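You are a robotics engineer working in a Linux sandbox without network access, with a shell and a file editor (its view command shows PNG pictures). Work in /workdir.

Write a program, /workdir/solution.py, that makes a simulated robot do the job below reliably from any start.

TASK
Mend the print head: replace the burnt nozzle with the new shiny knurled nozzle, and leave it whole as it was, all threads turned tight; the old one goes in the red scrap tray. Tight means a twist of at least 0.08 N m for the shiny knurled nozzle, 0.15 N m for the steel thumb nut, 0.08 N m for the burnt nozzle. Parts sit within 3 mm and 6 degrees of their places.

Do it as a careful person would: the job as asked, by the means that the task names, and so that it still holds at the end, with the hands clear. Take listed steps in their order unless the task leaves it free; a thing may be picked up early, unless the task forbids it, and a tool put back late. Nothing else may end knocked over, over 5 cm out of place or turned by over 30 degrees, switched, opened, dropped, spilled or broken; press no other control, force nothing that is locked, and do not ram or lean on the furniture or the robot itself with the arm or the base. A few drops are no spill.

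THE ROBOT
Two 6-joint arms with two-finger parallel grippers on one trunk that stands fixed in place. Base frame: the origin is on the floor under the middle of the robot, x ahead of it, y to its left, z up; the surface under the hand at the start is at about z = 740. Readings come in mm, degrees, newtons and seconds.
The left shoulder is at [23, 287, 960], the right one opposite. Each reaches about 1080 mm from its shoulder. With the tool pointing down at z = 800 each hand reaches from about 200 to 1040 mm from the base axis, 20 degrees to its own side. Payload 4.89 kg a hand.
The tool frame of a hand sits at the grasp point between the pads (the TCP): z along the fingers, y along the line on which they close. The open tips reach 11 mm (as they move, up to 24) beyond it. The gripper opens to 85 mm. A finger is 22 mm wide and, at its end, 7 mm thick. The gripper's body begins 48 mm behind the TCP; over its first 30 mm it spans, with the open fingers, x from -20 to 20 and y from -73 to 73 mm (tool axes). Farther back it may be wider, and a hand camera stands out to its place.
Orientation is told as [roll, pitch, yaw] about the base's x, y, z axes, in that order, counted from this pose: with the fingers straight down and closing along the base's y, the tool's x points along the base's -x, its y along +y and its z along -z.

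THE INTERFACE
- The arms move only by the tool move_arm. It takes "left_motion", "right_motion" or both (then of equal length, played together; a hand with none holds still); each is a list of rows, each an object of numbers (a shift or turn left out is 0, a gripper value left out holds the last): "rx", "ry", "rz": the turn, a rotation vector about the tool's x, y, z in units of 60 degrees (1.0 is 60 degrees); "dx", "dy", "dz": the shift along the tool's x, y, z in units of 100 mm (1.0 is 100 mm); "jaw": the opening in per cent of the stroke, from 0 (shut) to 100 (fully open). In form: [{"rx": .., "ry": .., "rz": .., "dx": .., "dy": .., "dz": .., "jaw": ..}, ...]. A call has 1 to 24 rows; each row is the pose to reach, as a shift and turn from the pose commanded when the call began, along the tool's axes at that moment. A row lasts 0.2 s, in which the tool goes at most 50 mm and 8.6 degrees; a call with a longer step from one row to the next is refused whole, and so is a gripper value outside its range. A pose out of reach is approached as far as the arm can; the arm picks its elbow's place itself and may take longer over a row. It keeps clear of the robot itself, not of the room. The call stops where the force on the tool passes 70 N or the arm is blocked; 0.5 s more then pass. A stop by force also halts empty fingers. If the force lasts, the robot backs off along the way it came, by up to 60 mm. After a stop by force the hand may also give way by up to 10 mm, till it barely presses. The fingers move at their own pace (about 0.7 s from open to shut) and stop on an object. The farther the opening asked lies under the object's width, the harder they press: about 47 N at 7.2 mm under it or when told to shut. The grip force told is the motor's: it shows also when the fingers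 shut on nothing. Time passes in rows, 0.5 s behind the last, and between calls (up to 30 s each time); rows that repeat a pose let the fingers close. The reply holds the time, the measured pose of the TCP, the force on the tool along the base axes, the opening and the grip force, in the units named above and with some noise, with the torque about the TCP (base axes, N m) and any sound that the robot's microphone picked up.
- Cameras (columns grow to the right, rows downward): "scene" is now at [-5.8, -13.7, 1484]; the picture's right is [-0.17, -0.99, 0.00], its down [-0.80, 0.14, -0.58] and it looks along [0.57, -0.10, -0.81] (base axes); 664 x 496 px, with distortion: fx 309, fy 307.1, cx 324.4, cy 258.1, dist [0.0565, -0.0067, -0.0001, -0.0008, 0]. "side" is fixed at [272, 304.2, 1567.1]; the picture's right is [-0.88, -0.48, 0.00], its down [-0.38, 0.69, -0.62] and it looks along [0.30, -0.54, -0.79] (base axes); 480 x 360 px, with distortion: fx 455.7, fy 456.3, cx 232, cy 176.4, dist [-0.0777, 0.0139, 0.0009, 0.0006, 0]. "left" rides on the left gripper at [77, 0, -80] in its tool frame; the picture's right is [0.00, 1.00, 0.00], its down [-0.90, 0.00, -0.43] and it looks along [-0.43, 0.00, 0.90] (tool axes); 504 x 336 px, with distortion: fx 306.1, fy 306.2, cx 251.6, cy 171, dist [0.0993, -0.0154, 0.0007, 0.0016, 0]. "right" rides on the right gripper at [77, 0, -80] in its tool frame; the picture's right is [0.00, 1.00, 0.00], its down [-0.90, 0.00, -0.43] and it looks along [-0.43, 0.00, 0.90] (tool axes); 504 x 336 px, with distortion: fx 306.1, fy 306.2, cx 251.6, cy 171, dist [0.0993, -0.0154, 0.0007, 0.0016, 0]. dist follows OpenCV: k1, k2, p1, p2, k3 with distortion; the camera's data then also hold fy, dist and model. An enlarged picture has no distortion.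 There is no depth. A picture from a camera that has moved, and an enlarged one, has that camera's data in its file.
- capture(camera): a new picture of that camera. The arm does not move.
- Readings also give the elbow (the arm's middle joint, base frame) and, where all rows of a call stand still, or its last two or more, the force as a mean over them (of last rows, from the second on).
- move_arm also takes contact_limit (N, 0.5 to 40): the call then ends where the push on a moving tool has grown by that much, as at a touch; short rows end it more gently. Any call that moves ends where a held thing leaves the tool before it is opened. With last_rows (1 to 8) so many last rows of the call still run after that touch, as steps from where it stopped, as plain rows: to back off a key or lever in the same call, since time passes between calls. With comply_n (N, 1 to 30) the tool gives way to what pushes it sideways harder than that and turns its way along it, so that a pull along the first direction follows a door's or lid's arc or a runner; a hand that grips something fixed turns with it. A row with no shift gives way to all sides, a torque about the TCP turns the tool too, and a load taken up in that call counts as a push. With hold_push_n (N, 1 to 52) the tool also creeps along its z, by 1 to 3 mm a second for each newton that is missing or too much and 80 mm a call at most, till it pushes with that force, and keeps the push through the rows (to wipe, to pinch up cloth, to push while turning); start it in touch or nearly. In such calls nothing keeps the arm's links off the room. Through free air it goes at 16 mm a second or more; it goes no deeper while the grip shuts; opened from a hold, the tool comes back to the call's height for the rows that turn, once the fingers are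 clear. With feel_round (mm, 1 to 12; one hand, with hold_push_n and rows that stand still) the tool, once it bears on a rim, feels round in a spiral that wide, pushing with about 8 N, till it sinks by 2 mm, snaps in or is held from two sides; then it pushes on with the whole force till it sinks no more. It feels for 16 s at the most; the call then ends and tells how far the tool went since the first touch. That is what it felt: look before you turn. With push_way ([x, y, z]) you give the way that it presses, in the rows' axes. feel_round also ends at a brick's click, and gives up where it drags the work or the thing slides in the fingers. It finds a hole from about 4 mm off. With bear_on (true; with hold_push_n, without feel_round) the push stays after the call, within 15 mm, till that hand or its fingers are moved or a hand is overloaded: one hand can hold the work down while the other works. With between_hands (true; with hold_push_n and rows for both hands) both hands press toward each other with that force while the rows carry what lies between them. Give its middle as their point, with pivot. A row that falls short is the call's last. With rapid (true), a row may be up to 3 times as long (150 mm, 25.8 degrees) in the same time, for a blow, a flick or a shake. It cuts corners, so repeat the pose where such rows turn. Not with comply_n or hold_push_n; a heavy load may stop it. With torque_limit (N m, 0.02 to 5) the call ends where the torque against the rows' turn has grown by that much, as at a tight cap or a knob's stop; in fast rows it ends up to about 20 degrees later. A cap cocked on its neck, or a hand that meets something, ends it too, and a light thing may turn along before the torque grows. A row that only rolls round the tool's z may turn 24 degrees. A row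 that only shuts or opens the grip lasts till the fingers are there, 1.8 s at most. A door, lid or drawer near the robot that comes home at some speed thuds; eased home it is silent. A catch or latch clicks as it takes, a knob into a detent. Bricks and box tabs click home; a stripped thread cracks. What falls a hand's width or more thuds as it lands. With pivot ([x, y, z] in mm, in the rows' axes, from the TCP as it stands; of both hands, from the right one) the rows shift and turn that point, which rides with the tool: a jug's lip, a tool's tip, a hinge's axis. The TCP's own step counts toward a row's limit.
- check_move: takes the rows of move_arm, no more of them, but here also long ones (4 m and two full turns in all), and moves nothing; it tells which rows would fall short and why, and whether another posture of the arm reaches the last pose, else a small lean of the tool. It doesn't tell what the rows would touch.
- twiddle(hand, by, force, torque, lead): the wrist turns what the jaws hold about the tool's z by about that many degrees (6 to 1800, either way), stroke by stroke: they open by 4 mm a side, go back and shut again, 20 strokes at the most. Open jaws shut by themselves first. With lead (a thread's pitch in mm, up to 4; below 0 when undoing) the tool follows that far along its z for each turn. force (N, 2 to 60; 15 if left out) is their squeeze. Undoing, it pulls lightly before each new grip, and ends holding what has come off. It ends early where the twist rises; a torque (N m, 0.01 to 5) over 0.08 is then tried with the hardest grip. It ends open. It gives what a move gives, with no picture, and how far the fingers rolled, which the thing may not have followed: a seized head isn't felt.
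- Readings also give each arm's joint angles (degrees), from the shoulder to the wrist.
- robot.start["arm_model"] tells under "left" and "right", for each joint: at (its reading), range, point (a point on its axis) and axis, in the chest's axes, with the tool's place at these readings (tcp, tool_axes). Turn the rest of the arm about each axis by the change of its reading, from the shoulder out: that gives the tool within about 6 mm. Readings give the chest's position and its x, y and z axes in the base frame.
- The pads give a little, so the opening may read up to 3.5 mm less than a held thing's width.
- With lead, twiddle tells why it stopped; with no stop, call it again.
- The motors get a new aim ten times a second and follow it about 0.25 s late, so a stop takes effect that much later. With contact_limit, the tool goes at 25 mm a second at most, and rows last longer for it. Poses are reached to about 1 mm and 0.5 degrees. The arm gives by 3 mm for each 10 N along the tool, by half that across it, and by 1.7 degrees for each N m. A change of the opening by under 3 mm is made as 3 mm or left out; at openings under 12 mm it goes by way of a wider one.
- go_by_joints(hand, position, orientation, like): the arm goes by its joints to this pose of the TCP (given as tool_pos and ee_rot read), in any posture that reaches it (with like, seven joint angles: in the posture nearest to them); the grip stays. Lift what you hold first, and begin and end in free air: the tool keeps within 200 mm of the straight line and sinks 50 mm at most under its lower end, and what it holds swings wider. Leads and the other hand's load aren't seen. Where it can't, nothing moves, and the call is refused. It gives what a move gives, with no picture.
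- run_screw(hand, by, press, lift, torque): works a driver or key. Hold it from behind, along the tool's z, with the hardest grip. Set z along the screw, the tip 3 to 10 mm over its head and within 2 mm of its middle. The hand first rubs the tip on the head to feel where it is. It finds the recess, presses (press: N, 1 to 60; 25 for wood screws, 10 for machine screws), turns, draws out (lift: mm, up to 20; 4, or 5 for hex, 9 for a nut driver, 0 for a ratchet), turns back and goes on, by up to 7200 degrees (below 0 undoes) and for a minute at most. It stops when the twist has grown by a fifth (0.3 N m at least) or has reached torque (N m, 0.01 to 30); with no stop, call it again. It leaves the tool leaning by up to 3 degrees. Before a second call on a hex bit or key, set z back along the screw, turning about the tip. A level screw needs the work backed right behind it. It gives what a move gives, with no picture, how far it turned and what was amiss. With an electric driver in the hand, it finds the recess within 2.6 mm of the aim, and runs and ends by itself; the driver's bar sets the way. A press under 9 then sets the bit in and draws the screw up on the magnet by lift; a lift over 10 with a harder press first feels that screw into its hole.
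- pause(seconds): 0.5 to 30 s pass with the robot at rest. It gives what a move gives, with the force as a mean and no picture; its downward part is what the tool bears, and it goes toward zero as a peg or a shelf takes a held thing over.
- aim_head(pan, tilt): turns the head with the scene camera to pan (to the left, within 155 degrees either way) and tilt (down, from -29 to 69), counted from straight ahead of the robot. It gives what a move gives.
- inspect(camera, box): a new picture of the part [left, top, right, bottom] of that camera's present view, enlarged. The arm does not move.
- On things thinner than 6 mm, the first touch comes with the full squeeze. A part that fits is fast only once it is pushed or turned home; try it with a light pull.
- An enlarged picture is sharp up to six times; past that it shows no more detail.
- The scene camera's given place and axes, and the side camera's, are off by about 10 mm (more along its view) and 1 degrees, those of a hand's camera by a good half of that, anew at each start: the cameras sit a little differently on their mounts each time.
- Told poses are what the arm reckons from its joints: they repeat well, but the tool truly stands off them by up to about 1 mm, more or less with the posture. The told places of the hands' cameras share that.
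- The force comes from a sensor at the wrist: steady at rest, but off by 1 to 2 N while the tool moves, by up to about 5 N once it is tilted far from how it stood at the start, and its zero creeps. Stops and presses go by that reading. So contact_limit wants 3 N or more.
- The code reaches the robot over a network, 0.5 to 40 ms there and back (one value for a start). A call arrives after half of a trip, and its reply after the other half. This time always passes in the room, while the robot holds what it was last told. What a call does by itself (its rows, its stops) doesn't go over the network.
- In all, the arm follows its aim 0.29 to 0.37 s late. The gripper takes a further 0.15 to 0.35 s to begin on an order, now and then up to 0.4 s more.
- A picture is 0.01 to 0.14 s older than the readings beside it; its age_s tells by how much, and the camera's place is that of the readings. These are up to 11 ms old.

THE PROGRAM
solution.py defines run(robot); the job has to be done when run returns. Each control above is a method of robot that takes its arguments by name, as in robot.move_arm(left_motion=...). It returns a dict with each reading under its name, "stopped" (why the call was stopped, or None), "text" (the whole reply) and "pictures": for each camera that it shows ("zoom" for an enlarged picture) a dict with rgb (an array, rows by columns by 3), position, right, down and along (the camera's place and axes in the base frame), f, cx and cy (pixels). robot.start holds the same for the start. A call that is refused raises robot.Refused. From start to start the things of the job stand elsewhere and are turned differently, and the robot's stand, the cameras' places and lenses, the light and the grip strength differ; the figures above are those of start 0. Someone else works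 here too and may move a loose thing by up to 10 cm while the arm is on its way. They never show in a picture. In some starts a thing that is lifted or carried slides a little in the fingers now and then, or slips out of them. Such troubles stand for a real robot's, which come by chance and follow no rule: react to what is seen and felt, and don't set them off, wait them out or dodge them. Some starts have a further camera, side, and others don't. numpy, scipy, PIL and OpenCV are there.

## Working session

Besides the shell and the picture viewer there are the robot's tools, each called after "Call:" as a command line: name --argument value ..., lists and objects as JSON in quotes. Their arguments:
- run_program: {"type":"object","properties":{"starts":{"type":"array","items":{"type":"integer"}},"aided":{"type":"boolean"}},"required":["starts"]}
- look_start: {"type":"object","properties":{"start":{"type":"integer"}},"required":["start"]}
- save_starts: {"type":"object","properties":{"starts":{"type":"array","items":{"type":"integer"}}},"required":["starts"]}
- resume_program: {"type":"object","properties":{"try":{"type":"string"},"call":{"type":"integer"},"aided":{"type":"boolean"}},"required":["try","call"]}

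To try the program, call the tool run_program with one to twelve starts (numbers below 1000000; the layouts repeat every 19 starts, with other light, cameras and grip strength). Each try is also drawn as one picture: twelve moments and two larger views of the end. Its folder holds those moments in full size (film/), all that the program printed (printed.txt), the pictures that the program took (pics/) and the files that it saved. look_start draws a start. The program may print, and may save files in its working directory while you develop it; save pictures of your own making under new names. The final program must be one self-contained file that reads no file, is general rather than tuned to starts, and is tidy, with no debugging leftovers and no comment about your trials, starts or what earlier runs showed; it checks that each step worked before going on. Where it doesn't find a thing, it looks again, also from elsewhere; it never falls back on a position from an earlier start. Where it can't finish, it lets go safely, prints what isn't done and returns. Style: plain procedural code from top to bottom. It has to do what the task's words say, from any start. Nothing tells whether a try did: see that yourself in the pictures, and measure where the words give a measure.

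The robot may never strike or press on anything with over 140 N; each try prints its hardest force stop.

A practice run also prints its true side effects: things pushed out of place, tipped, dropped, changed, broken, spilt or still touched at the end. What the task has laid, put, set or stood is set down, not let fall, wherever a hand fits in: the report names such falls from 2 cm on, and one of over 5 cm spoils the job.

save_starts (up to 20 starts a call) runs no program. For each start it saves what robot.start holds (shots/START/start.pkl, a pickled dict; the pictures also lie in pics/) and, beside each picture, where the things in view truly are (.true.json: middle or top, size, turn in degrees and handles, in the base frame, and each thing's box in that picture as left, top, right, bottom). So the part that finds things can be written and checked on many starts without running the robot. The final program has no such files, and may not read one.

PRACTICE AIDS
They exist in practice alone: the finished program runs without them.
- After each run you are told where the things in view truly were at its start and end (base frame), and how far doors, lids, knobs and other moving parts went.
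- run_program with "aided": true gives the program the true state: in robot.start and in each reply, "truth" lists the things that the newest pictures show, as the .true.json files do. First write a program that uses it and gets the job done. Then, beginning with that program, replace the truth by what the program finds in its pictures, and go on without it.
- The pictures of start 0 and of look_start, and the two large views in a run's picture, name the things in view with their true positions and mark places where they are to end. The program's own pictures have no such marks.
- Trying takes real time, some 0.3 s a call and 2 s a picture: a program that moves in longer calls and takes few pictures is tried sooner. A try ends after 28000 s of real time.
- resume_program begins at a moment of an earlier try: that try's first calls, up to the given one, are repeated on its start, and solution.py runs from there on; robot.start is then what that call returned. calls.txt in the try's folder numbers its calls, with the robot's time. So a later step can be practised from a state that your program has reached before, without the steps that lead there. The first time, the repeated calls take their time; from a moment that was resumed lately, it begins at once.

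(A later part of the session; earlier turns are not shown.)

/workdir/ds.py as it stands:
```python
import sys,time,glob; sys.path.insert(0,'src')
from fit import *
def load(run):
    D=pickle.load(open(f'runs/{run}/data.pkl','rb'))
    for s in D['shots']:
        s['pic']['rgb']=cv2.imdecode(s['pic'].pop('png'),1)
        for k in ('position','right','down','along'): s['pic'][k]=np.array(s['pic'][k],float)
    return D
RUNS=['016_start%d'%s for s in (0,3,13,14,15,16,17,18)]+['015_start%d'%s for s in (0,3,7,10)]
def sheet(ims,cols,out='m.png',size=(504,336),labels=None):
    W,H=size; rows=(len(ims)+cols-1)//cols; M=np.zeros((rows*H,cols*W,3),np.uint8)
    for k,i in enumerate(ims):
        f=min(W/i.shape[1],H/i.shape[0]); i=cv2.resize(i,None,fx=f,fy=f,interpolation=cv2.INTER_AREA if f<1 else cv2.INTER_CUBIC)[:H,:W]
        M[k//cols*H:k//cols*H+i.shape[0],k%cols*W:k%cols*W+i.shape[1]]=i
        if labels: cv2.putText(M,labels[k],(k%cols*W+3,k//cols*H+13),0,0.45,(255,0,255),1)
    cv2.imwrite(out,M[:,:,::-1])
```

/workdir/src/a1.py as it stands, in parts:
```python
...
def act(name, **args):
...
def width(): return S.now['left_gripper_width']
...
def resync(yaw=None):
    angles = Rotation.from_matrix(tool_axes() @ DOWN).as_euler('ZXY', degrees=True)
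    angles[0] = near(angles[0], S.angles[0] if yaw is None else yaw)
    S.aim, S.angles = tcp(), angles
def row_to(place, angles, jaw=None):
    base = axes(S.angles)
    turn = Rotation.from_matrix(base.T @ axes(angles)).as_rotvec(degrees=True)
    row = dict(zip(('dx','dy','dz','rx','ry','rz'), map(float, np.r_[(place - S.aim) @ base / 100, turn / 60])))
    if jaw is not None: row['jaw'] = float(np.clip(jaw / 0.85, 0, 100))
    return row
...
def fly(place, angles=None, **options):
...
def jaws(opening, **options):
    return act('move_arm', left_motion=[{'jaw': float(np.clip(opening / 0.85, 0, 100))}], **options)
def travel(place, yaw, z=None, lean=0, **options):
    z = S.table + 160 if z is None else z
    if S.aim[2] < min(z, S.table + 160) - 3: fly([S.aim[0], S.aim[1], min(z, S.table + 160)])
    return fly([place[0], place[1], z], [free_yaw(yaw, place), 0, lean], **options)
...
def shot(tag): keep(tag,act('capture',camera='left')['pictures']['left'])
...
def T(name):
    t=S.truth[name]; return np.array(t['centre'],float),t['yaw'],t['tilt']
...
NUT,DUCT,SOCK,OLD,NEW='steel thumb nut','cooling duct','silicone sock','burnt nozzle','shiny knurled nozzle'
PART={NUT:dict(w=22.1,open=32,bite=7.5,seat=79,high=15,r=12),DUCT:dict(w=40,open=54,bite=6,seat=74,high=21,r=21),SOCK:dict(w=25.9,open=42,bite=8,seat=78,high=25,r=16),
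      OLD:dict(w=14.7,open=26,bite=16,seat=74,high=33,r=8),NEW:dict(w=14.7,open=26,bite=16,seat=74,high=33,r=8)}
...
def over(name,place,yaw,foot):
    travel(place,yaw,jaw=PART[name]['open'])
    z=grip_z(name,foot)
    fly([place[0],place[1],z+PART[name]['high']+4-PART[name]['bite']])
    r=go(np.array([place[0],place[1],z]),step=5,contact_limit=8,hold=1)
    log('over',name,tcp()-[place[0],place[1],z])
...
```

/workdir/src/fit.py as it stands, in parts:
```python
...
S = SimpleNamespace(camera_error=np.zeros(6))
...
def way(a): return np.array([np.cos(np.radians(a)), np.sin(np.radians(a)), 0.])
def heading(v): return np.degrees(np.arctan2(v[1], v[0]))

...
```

View /workdir/m.png

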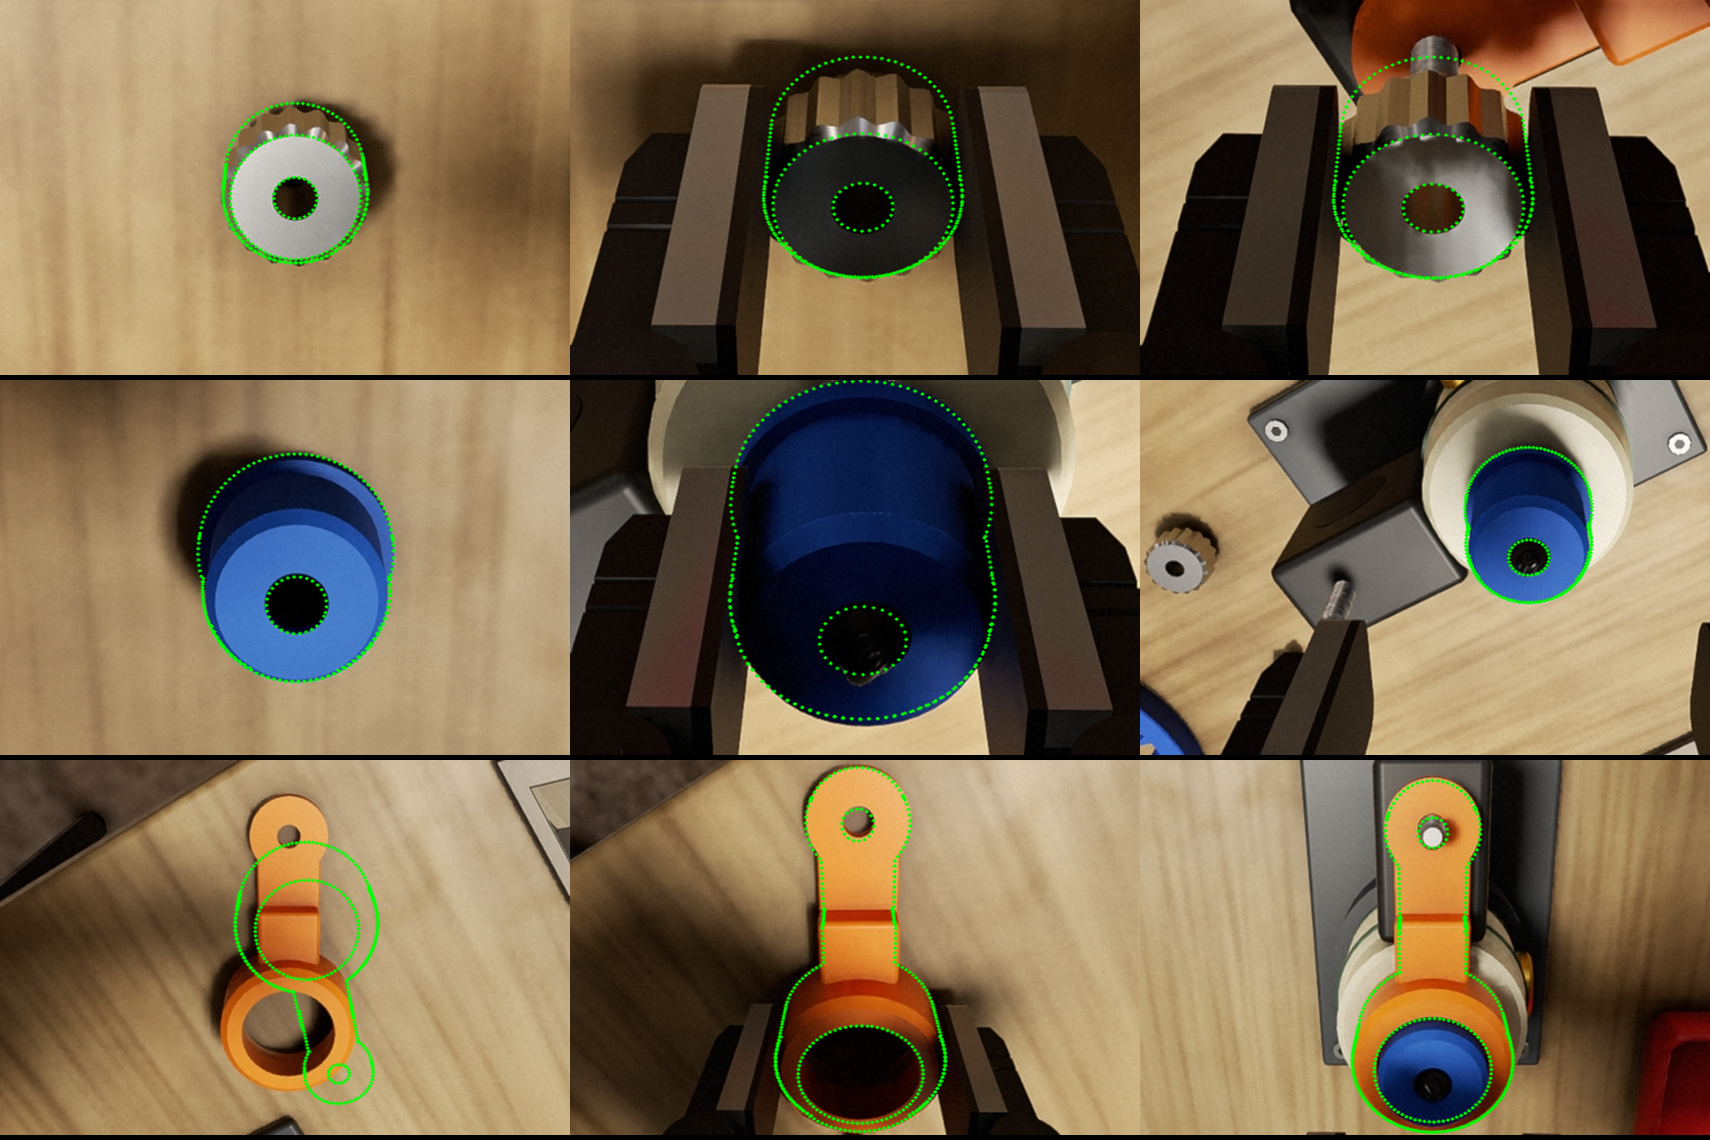

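```bash
cd /workdir; grep -n "" runs/016_start15/calls.txt | sed -n '106,113p' | cut -c1-150; cat > src/dropx.py <<'E'
def job():
    rng=np.random.default_rng(int(S.now['time_s']*100)%1000)
    S.table=740.; S.head=np.array([565,13,740.]); S.stud=S.head+[0,-54,0]
    travel(S.head,0,z=1050,jaw=85); shot('all')
    for name in (NUT,SOCK,DUCT,NEW):
        for k in range(7):
            c,y,t=T(name)
            if name!=NEW and (t>5 or c[2]>756): break
            if np.linalg.norm((c-S.head)[:2])>230 or c[2]<700 or c[0]>S.head[0]+140: break
            yaw=heading(S.head-c)
            if name==DUCT: yaw=y+180; c=c+way(yaw)*22.5
            if name==NEW: 
                if k>0: break
                yaw=y; c=c-8*way(y); PART[NEW]['bite']=1.2
            over(name,c,yaw,740); jaws(0 if name!=SOCK else 21)
            if width()<5: break
            spot=S.head+{NUT:[100,-110,0],SOCK:[60,100,0],DUCT:[60,-140,0],NEW:[-110,-50,0]}[name]
            d=way(rng.uniform(0,360))
            travel(spot-d*50,S.angles[0],z=890)
            v=rng.choice([5,12,20]); rows=[row_to(S.aim+d*v*(i+1),S.angles+[rng.choice([0])*(i+1),0,0],60) for i in range(4)]
            act('move_arm',left_motion=rows); resync(); act('pause',seconds=3)
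            fly([spot[0],spot[1],1000]); shot('dropped '+name); c,y,t=T(name)
            print(name,'v',v*5,'->',c-spot,y,t)
def run(robot):
    S.robot=robot; S.now=robot.start; S.calls=0; S.truth={t['name']:t for t in robot.start.get('truth',[])}; S.trace=[]; S.shots=[]; S.acc=[]; S.yaw={}
    S.angles=np.zeros(3); j=S.now['left_joint angles']; resync(j[6]-j[0])
    try: job()
    except Exception as e:
        import traceback; traceback.print_exc(); print('FAILED',e)
    pickle.dump(dict(shots=S.shots),open('data.pkl','wb'))
E
cat src/fit.py src/a1.py src/dropx.py > solution.py; python -c "import solution"
```

```text
106:106 443.1 s move_arm
107:107 444.1 s move_arm
108:108 444.1 s inspect
109:109 444.1 s capture
110:110 446.1 s move_arm
111:111 446.1 s capture
112:112 446.1 s inspect
113:113 450.8 s move_arm
```

Call:
resume_program --try "runs/016_start15" --call 107 --aided true

```text
start 15: the program ran to its end; ended at 550 s after 64 calls; force stops 0; side effects: ph sock on the floor; picture: runs/017_start15/film.png
truly, at the start (base frame, mm): cooling duct middle [565.0, -10.0, 824.0], turned -90.0 degrees; shiny knurled nozzle middle [664.0, 5.0, 747.0], turned 112.0 degrees; silicone sock middle [565.0, 13.0, 831.0], turned -90.0 degrees; steel thumb nut middle [565.0, -41.0, 826.0], turned -90.0 degrees; burnt nozzle middle [565.0, 13.0, 831.0], turned -90.0 degrees; red scrap tray top [462.0, 48.0, 744.0], turned -132.0 degrees; sun gear middle [492.0, -230.0, 776.0], turned -90.0 degrees; ring gear middle [610.0, -240.0, 746.0], turned -90.0 degrees; scrap tray middle [462.0, 48.0, 752.0], turned -132.0 degrees; hand crank middle [490.0, -327.0, 757.0], turned -94.0 degrees; planet gear middle [423.0, -195.0, 751.0], turned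 -90.0 degrees; planet gear middle [423.0, -270.0, 751.0], turned -79.0 degrees; planet gear middle [423.0, -345.0, 751.0], turned -68.0 degrees; nozzle stand middle [450.0, -95.0, 752.0], turned -90.0 degrees; print head leaflet middle [825.0, -77.0, 873.0], turned -91.0 degrees; gearbox base middle [605.0, -426.0, 769.0], turned -90.0 degrees
truly, at the end (base frame, mm): cooling duct middle [642.0, -99.0, 750.0], turned -104.0 degrees; shiny knurled nozzle middle [440.0, 58.0, 752.0], turned -23.0 degrees; silicone sock middle [1851.0, 586.0, 14.0], turned 167.0 degrees; steel thumb nut middle [715.0, -93.0, 747.0], turned 179.0 degrees; burnt nozzle middle [472.0, 68.0, 752.0], turned 179.0 degrees; red scrap tray top [463.0, 51.0, 744.0], turned -132.0 degrees; nozzle stand middle [450.0, -95.0, 752.0], turned -90.0 degrees; scrap tray middle [463.0, 51.0, 752.0], turned -132.0 degrees; planet gear middle [423.0, -195.0, 751.0], turned -90.0 degrees; sun gear middle [492.0, -230.0, 776.0], turned -90.0 degrees; planet gear middle [423.0, -270.0, 751.0], turned -79.0 degrees; skate bearing middle [420.0, -583.0, 755.0], turned -90.0 degrees; skate bearing middle [420.0, -529.0, 755.0], turned -90.0 degrees; ring gear middle [610.0, -240.0, 746.0], turned -90.0 degrees; bearing stand middle [420.0, -610.0, 748.0], turned -90.0 degrees; brass thumb nut middle [495.0, -565.0, 748.0], turned 90.0 degrees
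steel thumb nut v 100 -> [50.  4.  7.] 179.0 180
silicone sock v 100 -> [-108.   -2.   12.] -146.0 0
silicone sock v 100 -> [1226.  473. -726.] 167.0 96
cooling duct v 60 -> [-5. 23. 14.] -50.0 5
cooling duct v 100 -> [17. 28. 10.] -104.0 180
shiny knurled nozzle v 60 -> [-15.  95.  12.] -23.0 90
```

```bash
cd /workdir; python - <<'E'
from ds import *
DOWN=np.diag([-1.,1,-1])
D=load('016_start13')
for c,ch,a,ang,m,R,st,F in D['acc'][:62]:
    got=Rotation.from_matrix(R@DOWN).as_euler('ZXY',degrees=True)
    print(c,'chg',np.round(ch[[0,1,2,3]]).astype(int),'miss',m-a,(got-ang+180)%360-180,'STOP' if st else '')
E
```

```text
3 chg [-103 -285 -109  117] miss [-0.6  0.3 -0.3] [-0.1 -0.1  0.2] 
6 chg [  1   0   0 -90] miss [-0.1  0.1 -0.1] [-0.1 -0.2 -0.1] 
9 chg [  0   0   0 -90] miss [ 0.   0.1 -0.1] [ 0.1 -0.2 -0.1] 
12 chg [  0   0   0 -90] miss [0.1 0.1 0.2] [-0.1  0.  -0.1] 
15 chg [   0    0 -105    0] miss [ 0.1  0.  -0.4] [ 0.   0.  -0.1] 
17 chg [ 0  0  0 90] miss [ 0.1  0.1 -0.2] [-0.1  0.1  0. ] 
19 chg [ 0  0  0 90] miss [ 0.3 -0.4 -0.2] [ 0.   0.1 -0.1] 
21 chg [ 0  0  0 90] miss [ 0.6 -0.6  0.9] [ 0.   0.2 -0.1] 
23 chg [ 0  0 14  0] miss [-0.59  0.46 -0.5 ] [-0.1  0.2 -0.1] 
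24 chg [   0  -27    0 -135] miss [ 0.3 -0.2 -0.3] [-0.2  0.   0.1] 
25 chg [  0   0 -36   0] miss [-0.5 -0.6 -0.1] [-0.1  0.   0.1] 
26 chg [  0   0 -12   0] miss [0.1 0.3 5.3] [-0.1  0.   0.1] STOP
28 chg [ 0  0 20  0] miss [ 0.  -0.2 -0.1] [0. 0. 0.] 
29 chg [ 0  0 23  0] miss [-0.1  0.2 -0.3] [0. 0. 0.] 
30 chg [0 0 0 3] miss [ 0.6 -0.1 -0.3] [-0.1  0.   0.1] 
31 chg [  0   0 -38   0] miss [-0.5   0.3   0.11] [-0.1  0.   0.1] 
32 chg [  1   0 -12   0] miss [0.5  0.1  0.81] [-0.1  0.   0.1] 
39 chg [ 0  0 37  0] miss [0.1 0.4 0. ] [0. 0. 0.] 
40 chg [-25 -78   0 -75] miss [ 0.  -0.2 -0.3] [ 0.4  0.1 -0.1] 
42 chg [   0    0 -118    0] miss [ 0.3  -0.4   0.01] [-0.1 -0.2 -0.1] 
43 chg [  0   0 -15   0] miss [0.   0.1  6.21] [-0.1 -0.1 -0.1] STOP
46 chg [  0   0 127   0] miss [0.3 0.1 0.4] [-0.  -0.1 -0. ] 
47 chg [-1  0  0  0] miss [ 0.6 -0.2  0.2] [-0.1 -0.1 -0.1] 
49 chg [ 24 132   0  30] miss [-1.  -0.3 -0.2] [0.3 0.  0.1] 
51 chg [1 0 0 0] miss [ 0.1  0.1 -0.4] [0.2 0.  0. ] 
52 chg [  0   0 -39   0] miss [-0.6 -0.4  0.7] [0.2 0.  0. ] 
53 chg [  1   0 -19   0] miss [ 0.5 -0.1  0.6] [0.2 0.1 0. ] 
56 chg [ 0  0 40  0] miss [0.7 0.1 0.9] [0.2 0.  0.1] 
57 chg [ 0  0 18  0] miss [0.4 0.2 0.5] [0.2 0.1 0. ] 
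58 chg [  60   82    0 -210] miss [ 0.14 -0.02 -0.17] [0.33 0.   0.  ] 
59 chg [  60   82    0 -210] miss [ 0.1  0.6 -0.2] [ 0.3 -0.1 -0.2] 
61 chg [   0    0 -122    0] miss [-0.2 -0.3  0.2] [ 0.4 -0.1 -0.1] 
62 chg [  0   0 -15   0] miss [0.3 0.1 6. ] [ 0.4 -0.1 -0.1] STOP
65 chg [  0   0 131   0] miss [-0.8 -0.2 -0.7] [0. 0. 0.] 
66 chg [1 0 0 0] miss [ 0.4 -0.2 -0.3] [-0.1 -0.1 -0.1] 
68 chg [-60 -82   0 102] miss [-0.1  0.9 -0.2] [-0.1  0.1 -0.2] 
70 chg [0 0 0 0] miss [ 0.3  0.  -0.3] [-0.1  0.1 -0.2] 
71 chg [  0   0 -29   0] miss [-0.2   0.    0.52] [-0.1  0.1 -0.2] 
72 chg [  0   0 -21   0] miss [ 0.   -0.2   0.32] [-0.1  0.1 -0.2] 
75 chg [ 0  0 36  0] miss [0.2  0.1  0.52] [-0.1  0.1 -0.2] 
77 chg [ 0  0 14  0] miss [-0.3 -0.1 -0.2] [0. 0. 0.] 
78 chg [-28  86   0 -42] miss [-0.1  0.2 -0.1] [-0.1  0.   0.3] 
80 chg [   0    0 -118    0] miss [ 0.3  -0.2   0.42] [-0.1  0.1  0.3] 
81 chg [  0   0 -15   0] miss [ 0.1  -0.2   5.72] [-0.1  0.   0.3] STOP
84 chg [  0   0 128   0] miss [-0.7  1.3 -0.5] [ 0.  -0.2 -0.1] 
85 chg [ 0 -1  0  0] miss [ 0.   0.1 -0.2] [-0.1 -0.3 -0.3] 
87 chg [ 28 -86   0  42] miss [ 0.  -0.4  0.4] [ 0.  -0.1 -0.1] 
89 chg [0 0 0 3] miss [1.1 0.2 0.2] [ 0.1 -0.1 -0.1] 
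90 chg [ -1   0 -25   0] miss [-1.  -0.6  0.3] [ 0.1 -0.1 -0.1] 
91 chg [  1   1 -21   0] miss [0.7 0.2 0. ] [ 0.1 -0.1 -0.1] 
97 chg [ 0  0 16  0] miss [ 0.2 -0.5  0.1] [0. 0. 0.] 
98 chg [ 0  0 20  0] miss [-0.1 -0.4  0.1] [0. 0. 0.] 
99 chg [-98 -16   0   0] miss [0.1 0.3 0.4] [-0.  -0.1 -0.3] 
101 chg [   0    0    0 -134] miss [-0.1 -0.2 -0.5] [ 0.4 -0.1  0. ] 
103 chg [   0    0 -106    0] miss [ 0.1  0.4 -0.1] [ 0.4 -0.1  0. ] 
104 chg [  0   0 -15   0] miss [0.5 0.  6.3] [ 0.4 -0.1  0. ] STOP
107 chg [  0   0 115   0] miss [-0.8 -0.4 -0.3] [0. 0. 0.] 
108 chg [0 0 0 0] miss [ 0.8  0.2 -0.4] [-0.1 -0.1  0. ] 
111 chg [ 152 -133    0    0] miss [-0.9 -1.8  0.1] [-0.1  0.   0. ] 
114 chg [  3  -2   0 113] miss [ 0.44  0.78 -0.5 ] [-0.07  0.1  -0.1 ] 
116 chg [ 1 -5  6  0] miss [-0.69 -0.29  0.2 ] [-0.17  0.1  -0.1 ] 
117 chg [   1    0 -100    0] miss [ 0.31 -0.09  0.2 ] [-0.17  0.1  -0.1 ] 
```

```bash
cd /workdir; ls; cat src/fit.py
```

```text
cal0.pkl
cal1.pkl
ds.py
exp.py
geo.py
lib.py
log.txt
m.png
m2.py
m3.py
mont.py
pics
runs
shots
solution.py
src
start0
t1.py
t2.py
t3.py
t4.py
t5.py
t6.py
t7.py
t8.py
tab.py
v1.py
v2.py
import cv2, numpy as np, pickle
from types import SimpleNamespace
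from scipy import ndimage
from scipy.optimize import least_squares
from scipy.spatial.transform import Rotation
np.set_printoptions(precision=2,suppress=True,linewidth=170)
S = SimpleNamespace(camera_error=np.zeros(6))
UP = np.array([0., 0., 1.])

def turned(degrees):
    return Rotation.from_rotvec(degrees, degrees=True).as_matrix()
def way(a): return np.array([np.cos(np.radians(a)), np.sin(np.radians(a)), 0.])
def heading(v): return np.degrees(np.arctan2(v[1], v[0]))

def camera_of(picture, error=None):
    error = S.camera_error if error is None else error
    frame = np.array([picture['right'], picture['down'], picture['along']], float)
    return picture['position'] + error[:3] @ frame, turned(error[3:]) @ frame

def project(picture, points, error=None):
    eye, frame = camera_of(picture, error)
    seen = (points - eye) @ frame.T
    x, y = seen[..., 0] / seen[..., 2], seen[..., 1] / seen[..., 2]
    k1, k2, p1, p2, k3 = picture.get('dist', np.zeros(5))
    r2 = np.minimum(x * x + y * y, 3)
    gain = 1 + r2 * (k1 + r2 * (k2 + r2 * k3))
    u = x * gain + 2 * p1 * x * y + p2 * (r2 + 2 * x * x)
    v = y * gain + p1 * (r2 + 2 * y * y) + 2 * p2 * x * y
    return np.stack([picture['cx'] + picture['f'] * u, picture['cy'] + picture.get('fy', picture['f']) * v], -1)

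def on_level(picture, pixel, z, error=None):
    eye, frame = camera_of(picture, error)
    lens = np.array([[picture['f'], 0, picture['cx']], [0, picture.get('fy', picture['f']), picture['cy']], [0, 0, 1.]])
    flat = cv2.undistortPoints(np.array([[pixel]], float), lens, np.array(picture.get('dist', np.zeros(5)), float))
    ray = np.append(flat.ravel(), 1) @ frame
    return eye + ray * (z - eye[2]) / ray[2]

def tones(rgb, blur):
    level = np.log(cv2.GaussianBlur(rgb.astype(np.float32), (0, 0), blur) + 12)
    return np.dstack([level[..., 0] - level[..., 1], level[..., 2] - level[..., 1], level[..., 1]])

def circle(radius, z, x=0.):
    turn = np.arange(40) * np.pi / 20
    return np.c_[x + radius * np.cos(turn), radius * np.sin(turn), np.full(40, z)]

def lathe(*profile):
    return [np.vstack([circle(*a), circle(*b)]) for a, b in zip(profile, profile[1:]) if b[1] > a[1]]

def outline(picture, shape, pose):
    place, frame = pose
    facing = (camera_of(picture)[0] - place) @ frame[:, 2] > 0
    loops = []
    for piece in shape.solids + (shape.rims if facing else []):
        pixels = project(picture, place + piece @ frame.T)
        order = cv2.convexHull(pixels.astype(np.float32), returnPoints=False).ravel()
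        side = np.roll(pixels[order], -1, 0) - pixels[order]
        normal = side[:, ::-1] * [1, -1] / np.linalg.norm(side, axis=1, keepdims=True).clip(1e-9)
        loops.append((piece[order], pixels[order], normal))
    points, normals = [], []
    for i, (corners, pixels, normal) in enumerate(loops):
        side = np.roll(corners, -1, 0) - corners
        run = np.r_[0, np.cumsum(np.linalg.norm(side, axis=1))]
        at = np.interp(np.arange(0.3, run[-1], shape.pitch), run, np.arange(len(run)))
        edge = at.astype(int)
        spots = corners[edge] + side[edge] * (at - edge)[:, None]
        seen = project(picture, place + spots @ frame.T)
        free = np.ones(len(spots), bool)
        for j, (_, other, outward) in enumerate(loops[:len(shape.solids)]):
            if j != i and i < len(shape.solids):
                free &= ((seen + 1.5 * normal[edge]) @ outward.T - (other * outward).sum(1)).max(1) > 0
        points.append(spots[free])
        normals.append(normal[edge][free])
    return np.vstack(points), np.vstack(normals)

def slopes(picture, shape, scale, blur):
    """Colour gradient per mm; scale is pixels per mm."""
    tone = tones(picture['rgb'], max(0.7, blur * scale)) * np.float32(shape.weights)
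    return np.dstack(np.gradient(tone, axis=(1, 0))) * scale

def across(gradient, normals):
    return np.linalg.norm(gradient[..., :3] * normals[..., :1] + gradient[..., 3:] * normals[..., 1:], axis=-1)

def pixels_per_mm(picture, place):
    eye, frame = camera_of(picture)
    return picture['f'] / ((place - eye) @ frame[2])

def search(picture, shape, poses, span):
    """Best of the poses, each slid level by up to span mm."""
    scale = pixels_per_mm(picture, poses[0][0])
    shrink = min(1., 2.2 / scale)
    gradient = cv2.resize(slopes(picture, shape, scale, 0.45), None, fx=shrink, fy=shrink)
    wide = int(span * scale * shrink) + 1
    answers = []
    for turn in range(12):
        along, other = across(gradient, way(15 * turn)[:2]), across(gradient, way(15 * turn + 90)[:2])
        answers.append(np.pad((along - other).clip(0) / (along + 0.12), 2 * wide + 1))
    best = (0, poses[0])
    for place, frame in poses:
        points, normals = outline(picture, shape, (place, frame))
        pixels = np.rint((project(picture, place + points @ frame.T) + 0.5) * shrink - 0.5).astype(int) + wide + 1
        total = np.zeros((2 * wide + 1, 2 * wide + 1), np.float32)
        for (u, v), normal in zip(pixels, normals):
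            window = answers[round(heading(normal) / 15) % 12][max(v, 0):v + 2 * wide + 1, max(u, 0):u + 2 * wide + 1]
            if window.shape == total.shape:
                total += window / len(points)
        row, column = np.unravel_index(total.argmax(), total.shape)
        if total.max() > best[0]:
            pixel = project(picture, place) + (np.array([column, row]) - wide) / shrink
            best = (total.max(), (on_level(picture, pixel, place[2]), frame))
    return best

def edges(picture, shape, pose, span):
    """For each outline point: where the nearest strong edge lies along its normal, and how clear it is."""
    scale = pixels_per_mm(picture, pose[0])
    points, normals = outline(picture, shape, pose)
    pixels = project(picture, pose[0] + points @ pose[1].T)
    steps = np.linspace(-span, span, 41)
    probes = (pixels[:, None] + normals[:, None] * steps[:, None] * scale).astype(np.float32)
    gradient = slopes(picture, shape, scale, 0.18)
    gradient = np.dstack([cv2.remap(gradient[..., k], probes[..., 0], probes[..., 1], cv2.INTER_LINEAR) for k in range(6)])
    strength = across(gradient, normals[:, None])
    clear = (strength - across(gradient, normals[:, None, ::-1] * [1, -1])).clip(0) / (strength + 0.2)
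    peak = (strength >= np.roll(strength, 1, 1)) & (strength >= np.roll(strength, -1, 1))
    peak[:, [0, -1]] = False
    merit = peak * clear * strength ** 0.3 * np.exp(-0.5 * (steps / span) ** 2)
    each, best = np.arange(len(points)), merit.argmax(1)
    return points, normals / scale, probes[each, best], clear[each, best] * peak[each, best]

def moved(pose, change):
    return pose[0] + change[:3], turned(change[3:]) @ pose[1]

def refine(pictures, shape, pose, freedom, spans=(2., 1.2, 0.7)):
    """freedom: rows of likely shifts and turns"""
    amount = np.zeros(len(freedom))
    for span in spans:
        found = [edges(picture, shape, moved(pose, amount @ freedom), span) for picture in pictures]
        def misses(amount):
            place, frame = moved(pose, amount @ freedom)
            return np.concatenate([((project(picture, place + points @ frame.T) - pixels) * normals).sum(1) for picture, (points, normals, pixels, _) in zip(pictures, found)])
        clear = np.concatenate([f[3] for f in found])
        amount = least_squares(lambda a: np.r_[misses(a) * clear / (0.25 * span), 0.3*a], amount, loss='cauchy').x
    return np.mean(clear * (np.abs(misses(amount)) < 0.45)), moved(pose, amount @ freedom)

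NOZZLE = SimpleNamespace(solids=lathe((2.1, -20.5), (2.9, -19.5), (2.9, -5), (7.2, -5), (7.2, 5), (3.4, 5), (3.4, 7.5), (0.6, 12.5)), rims=[], pitch=0.8, weights=(1, 1, 0.25))
def lying(azimuth):
    return np.c_[UP, np.cross(-way(azimuth), UP), -way(azimuth)]
def draw(picture,shape,pose,im=None,col=(0,255,0)):
    im=picture['rgb'].copy() if im is None else im
    p,n=outline(picture,shape,pose)
    for u in project(picture,pose[0]+p@pose[1].T): cv2.circle(im,tuple(int(x) for x in np.rint(u*16)),14,col,-1,cv2.LINE_AA,4)
    return im
def block(x0, x1, y, z0, z1):
    return np.array([(x, side * y, z) for x in (x0, x1) for side in (-1, 1) for z in (z0, z1)], float)
NUT_S=SimpleNamespace(solids=lathe((7,0),(7,2),(10.6,2),(10.6,13.8),(9.5,15)),rims=[circle(9.53,15.1),circle(3.17,15)],pitch=0.8,weights=(1,1,1))
SOCK_S=SimpleNamespace(solids=lathe((15,0),(15,3),(13.5,3),(13.5,20),(12.8,22.6),(4.25,25.3)),rims=[circle(4.25,25.3)],pitch=0.9,weights=(1,1,0.4))
DUCT_S=SimpleNamespace(solids=lathe((20,0),(20,17),(17,21))+[block(15,33,8,0,11),block(30,50,8,0,5),np.vstack([circle(11,0,54),circle(11,5,54)])],rims=[circle(14.3,21),circle(3.4,5,54)],pitch=1.2,weights=(1,1,0.3))
```

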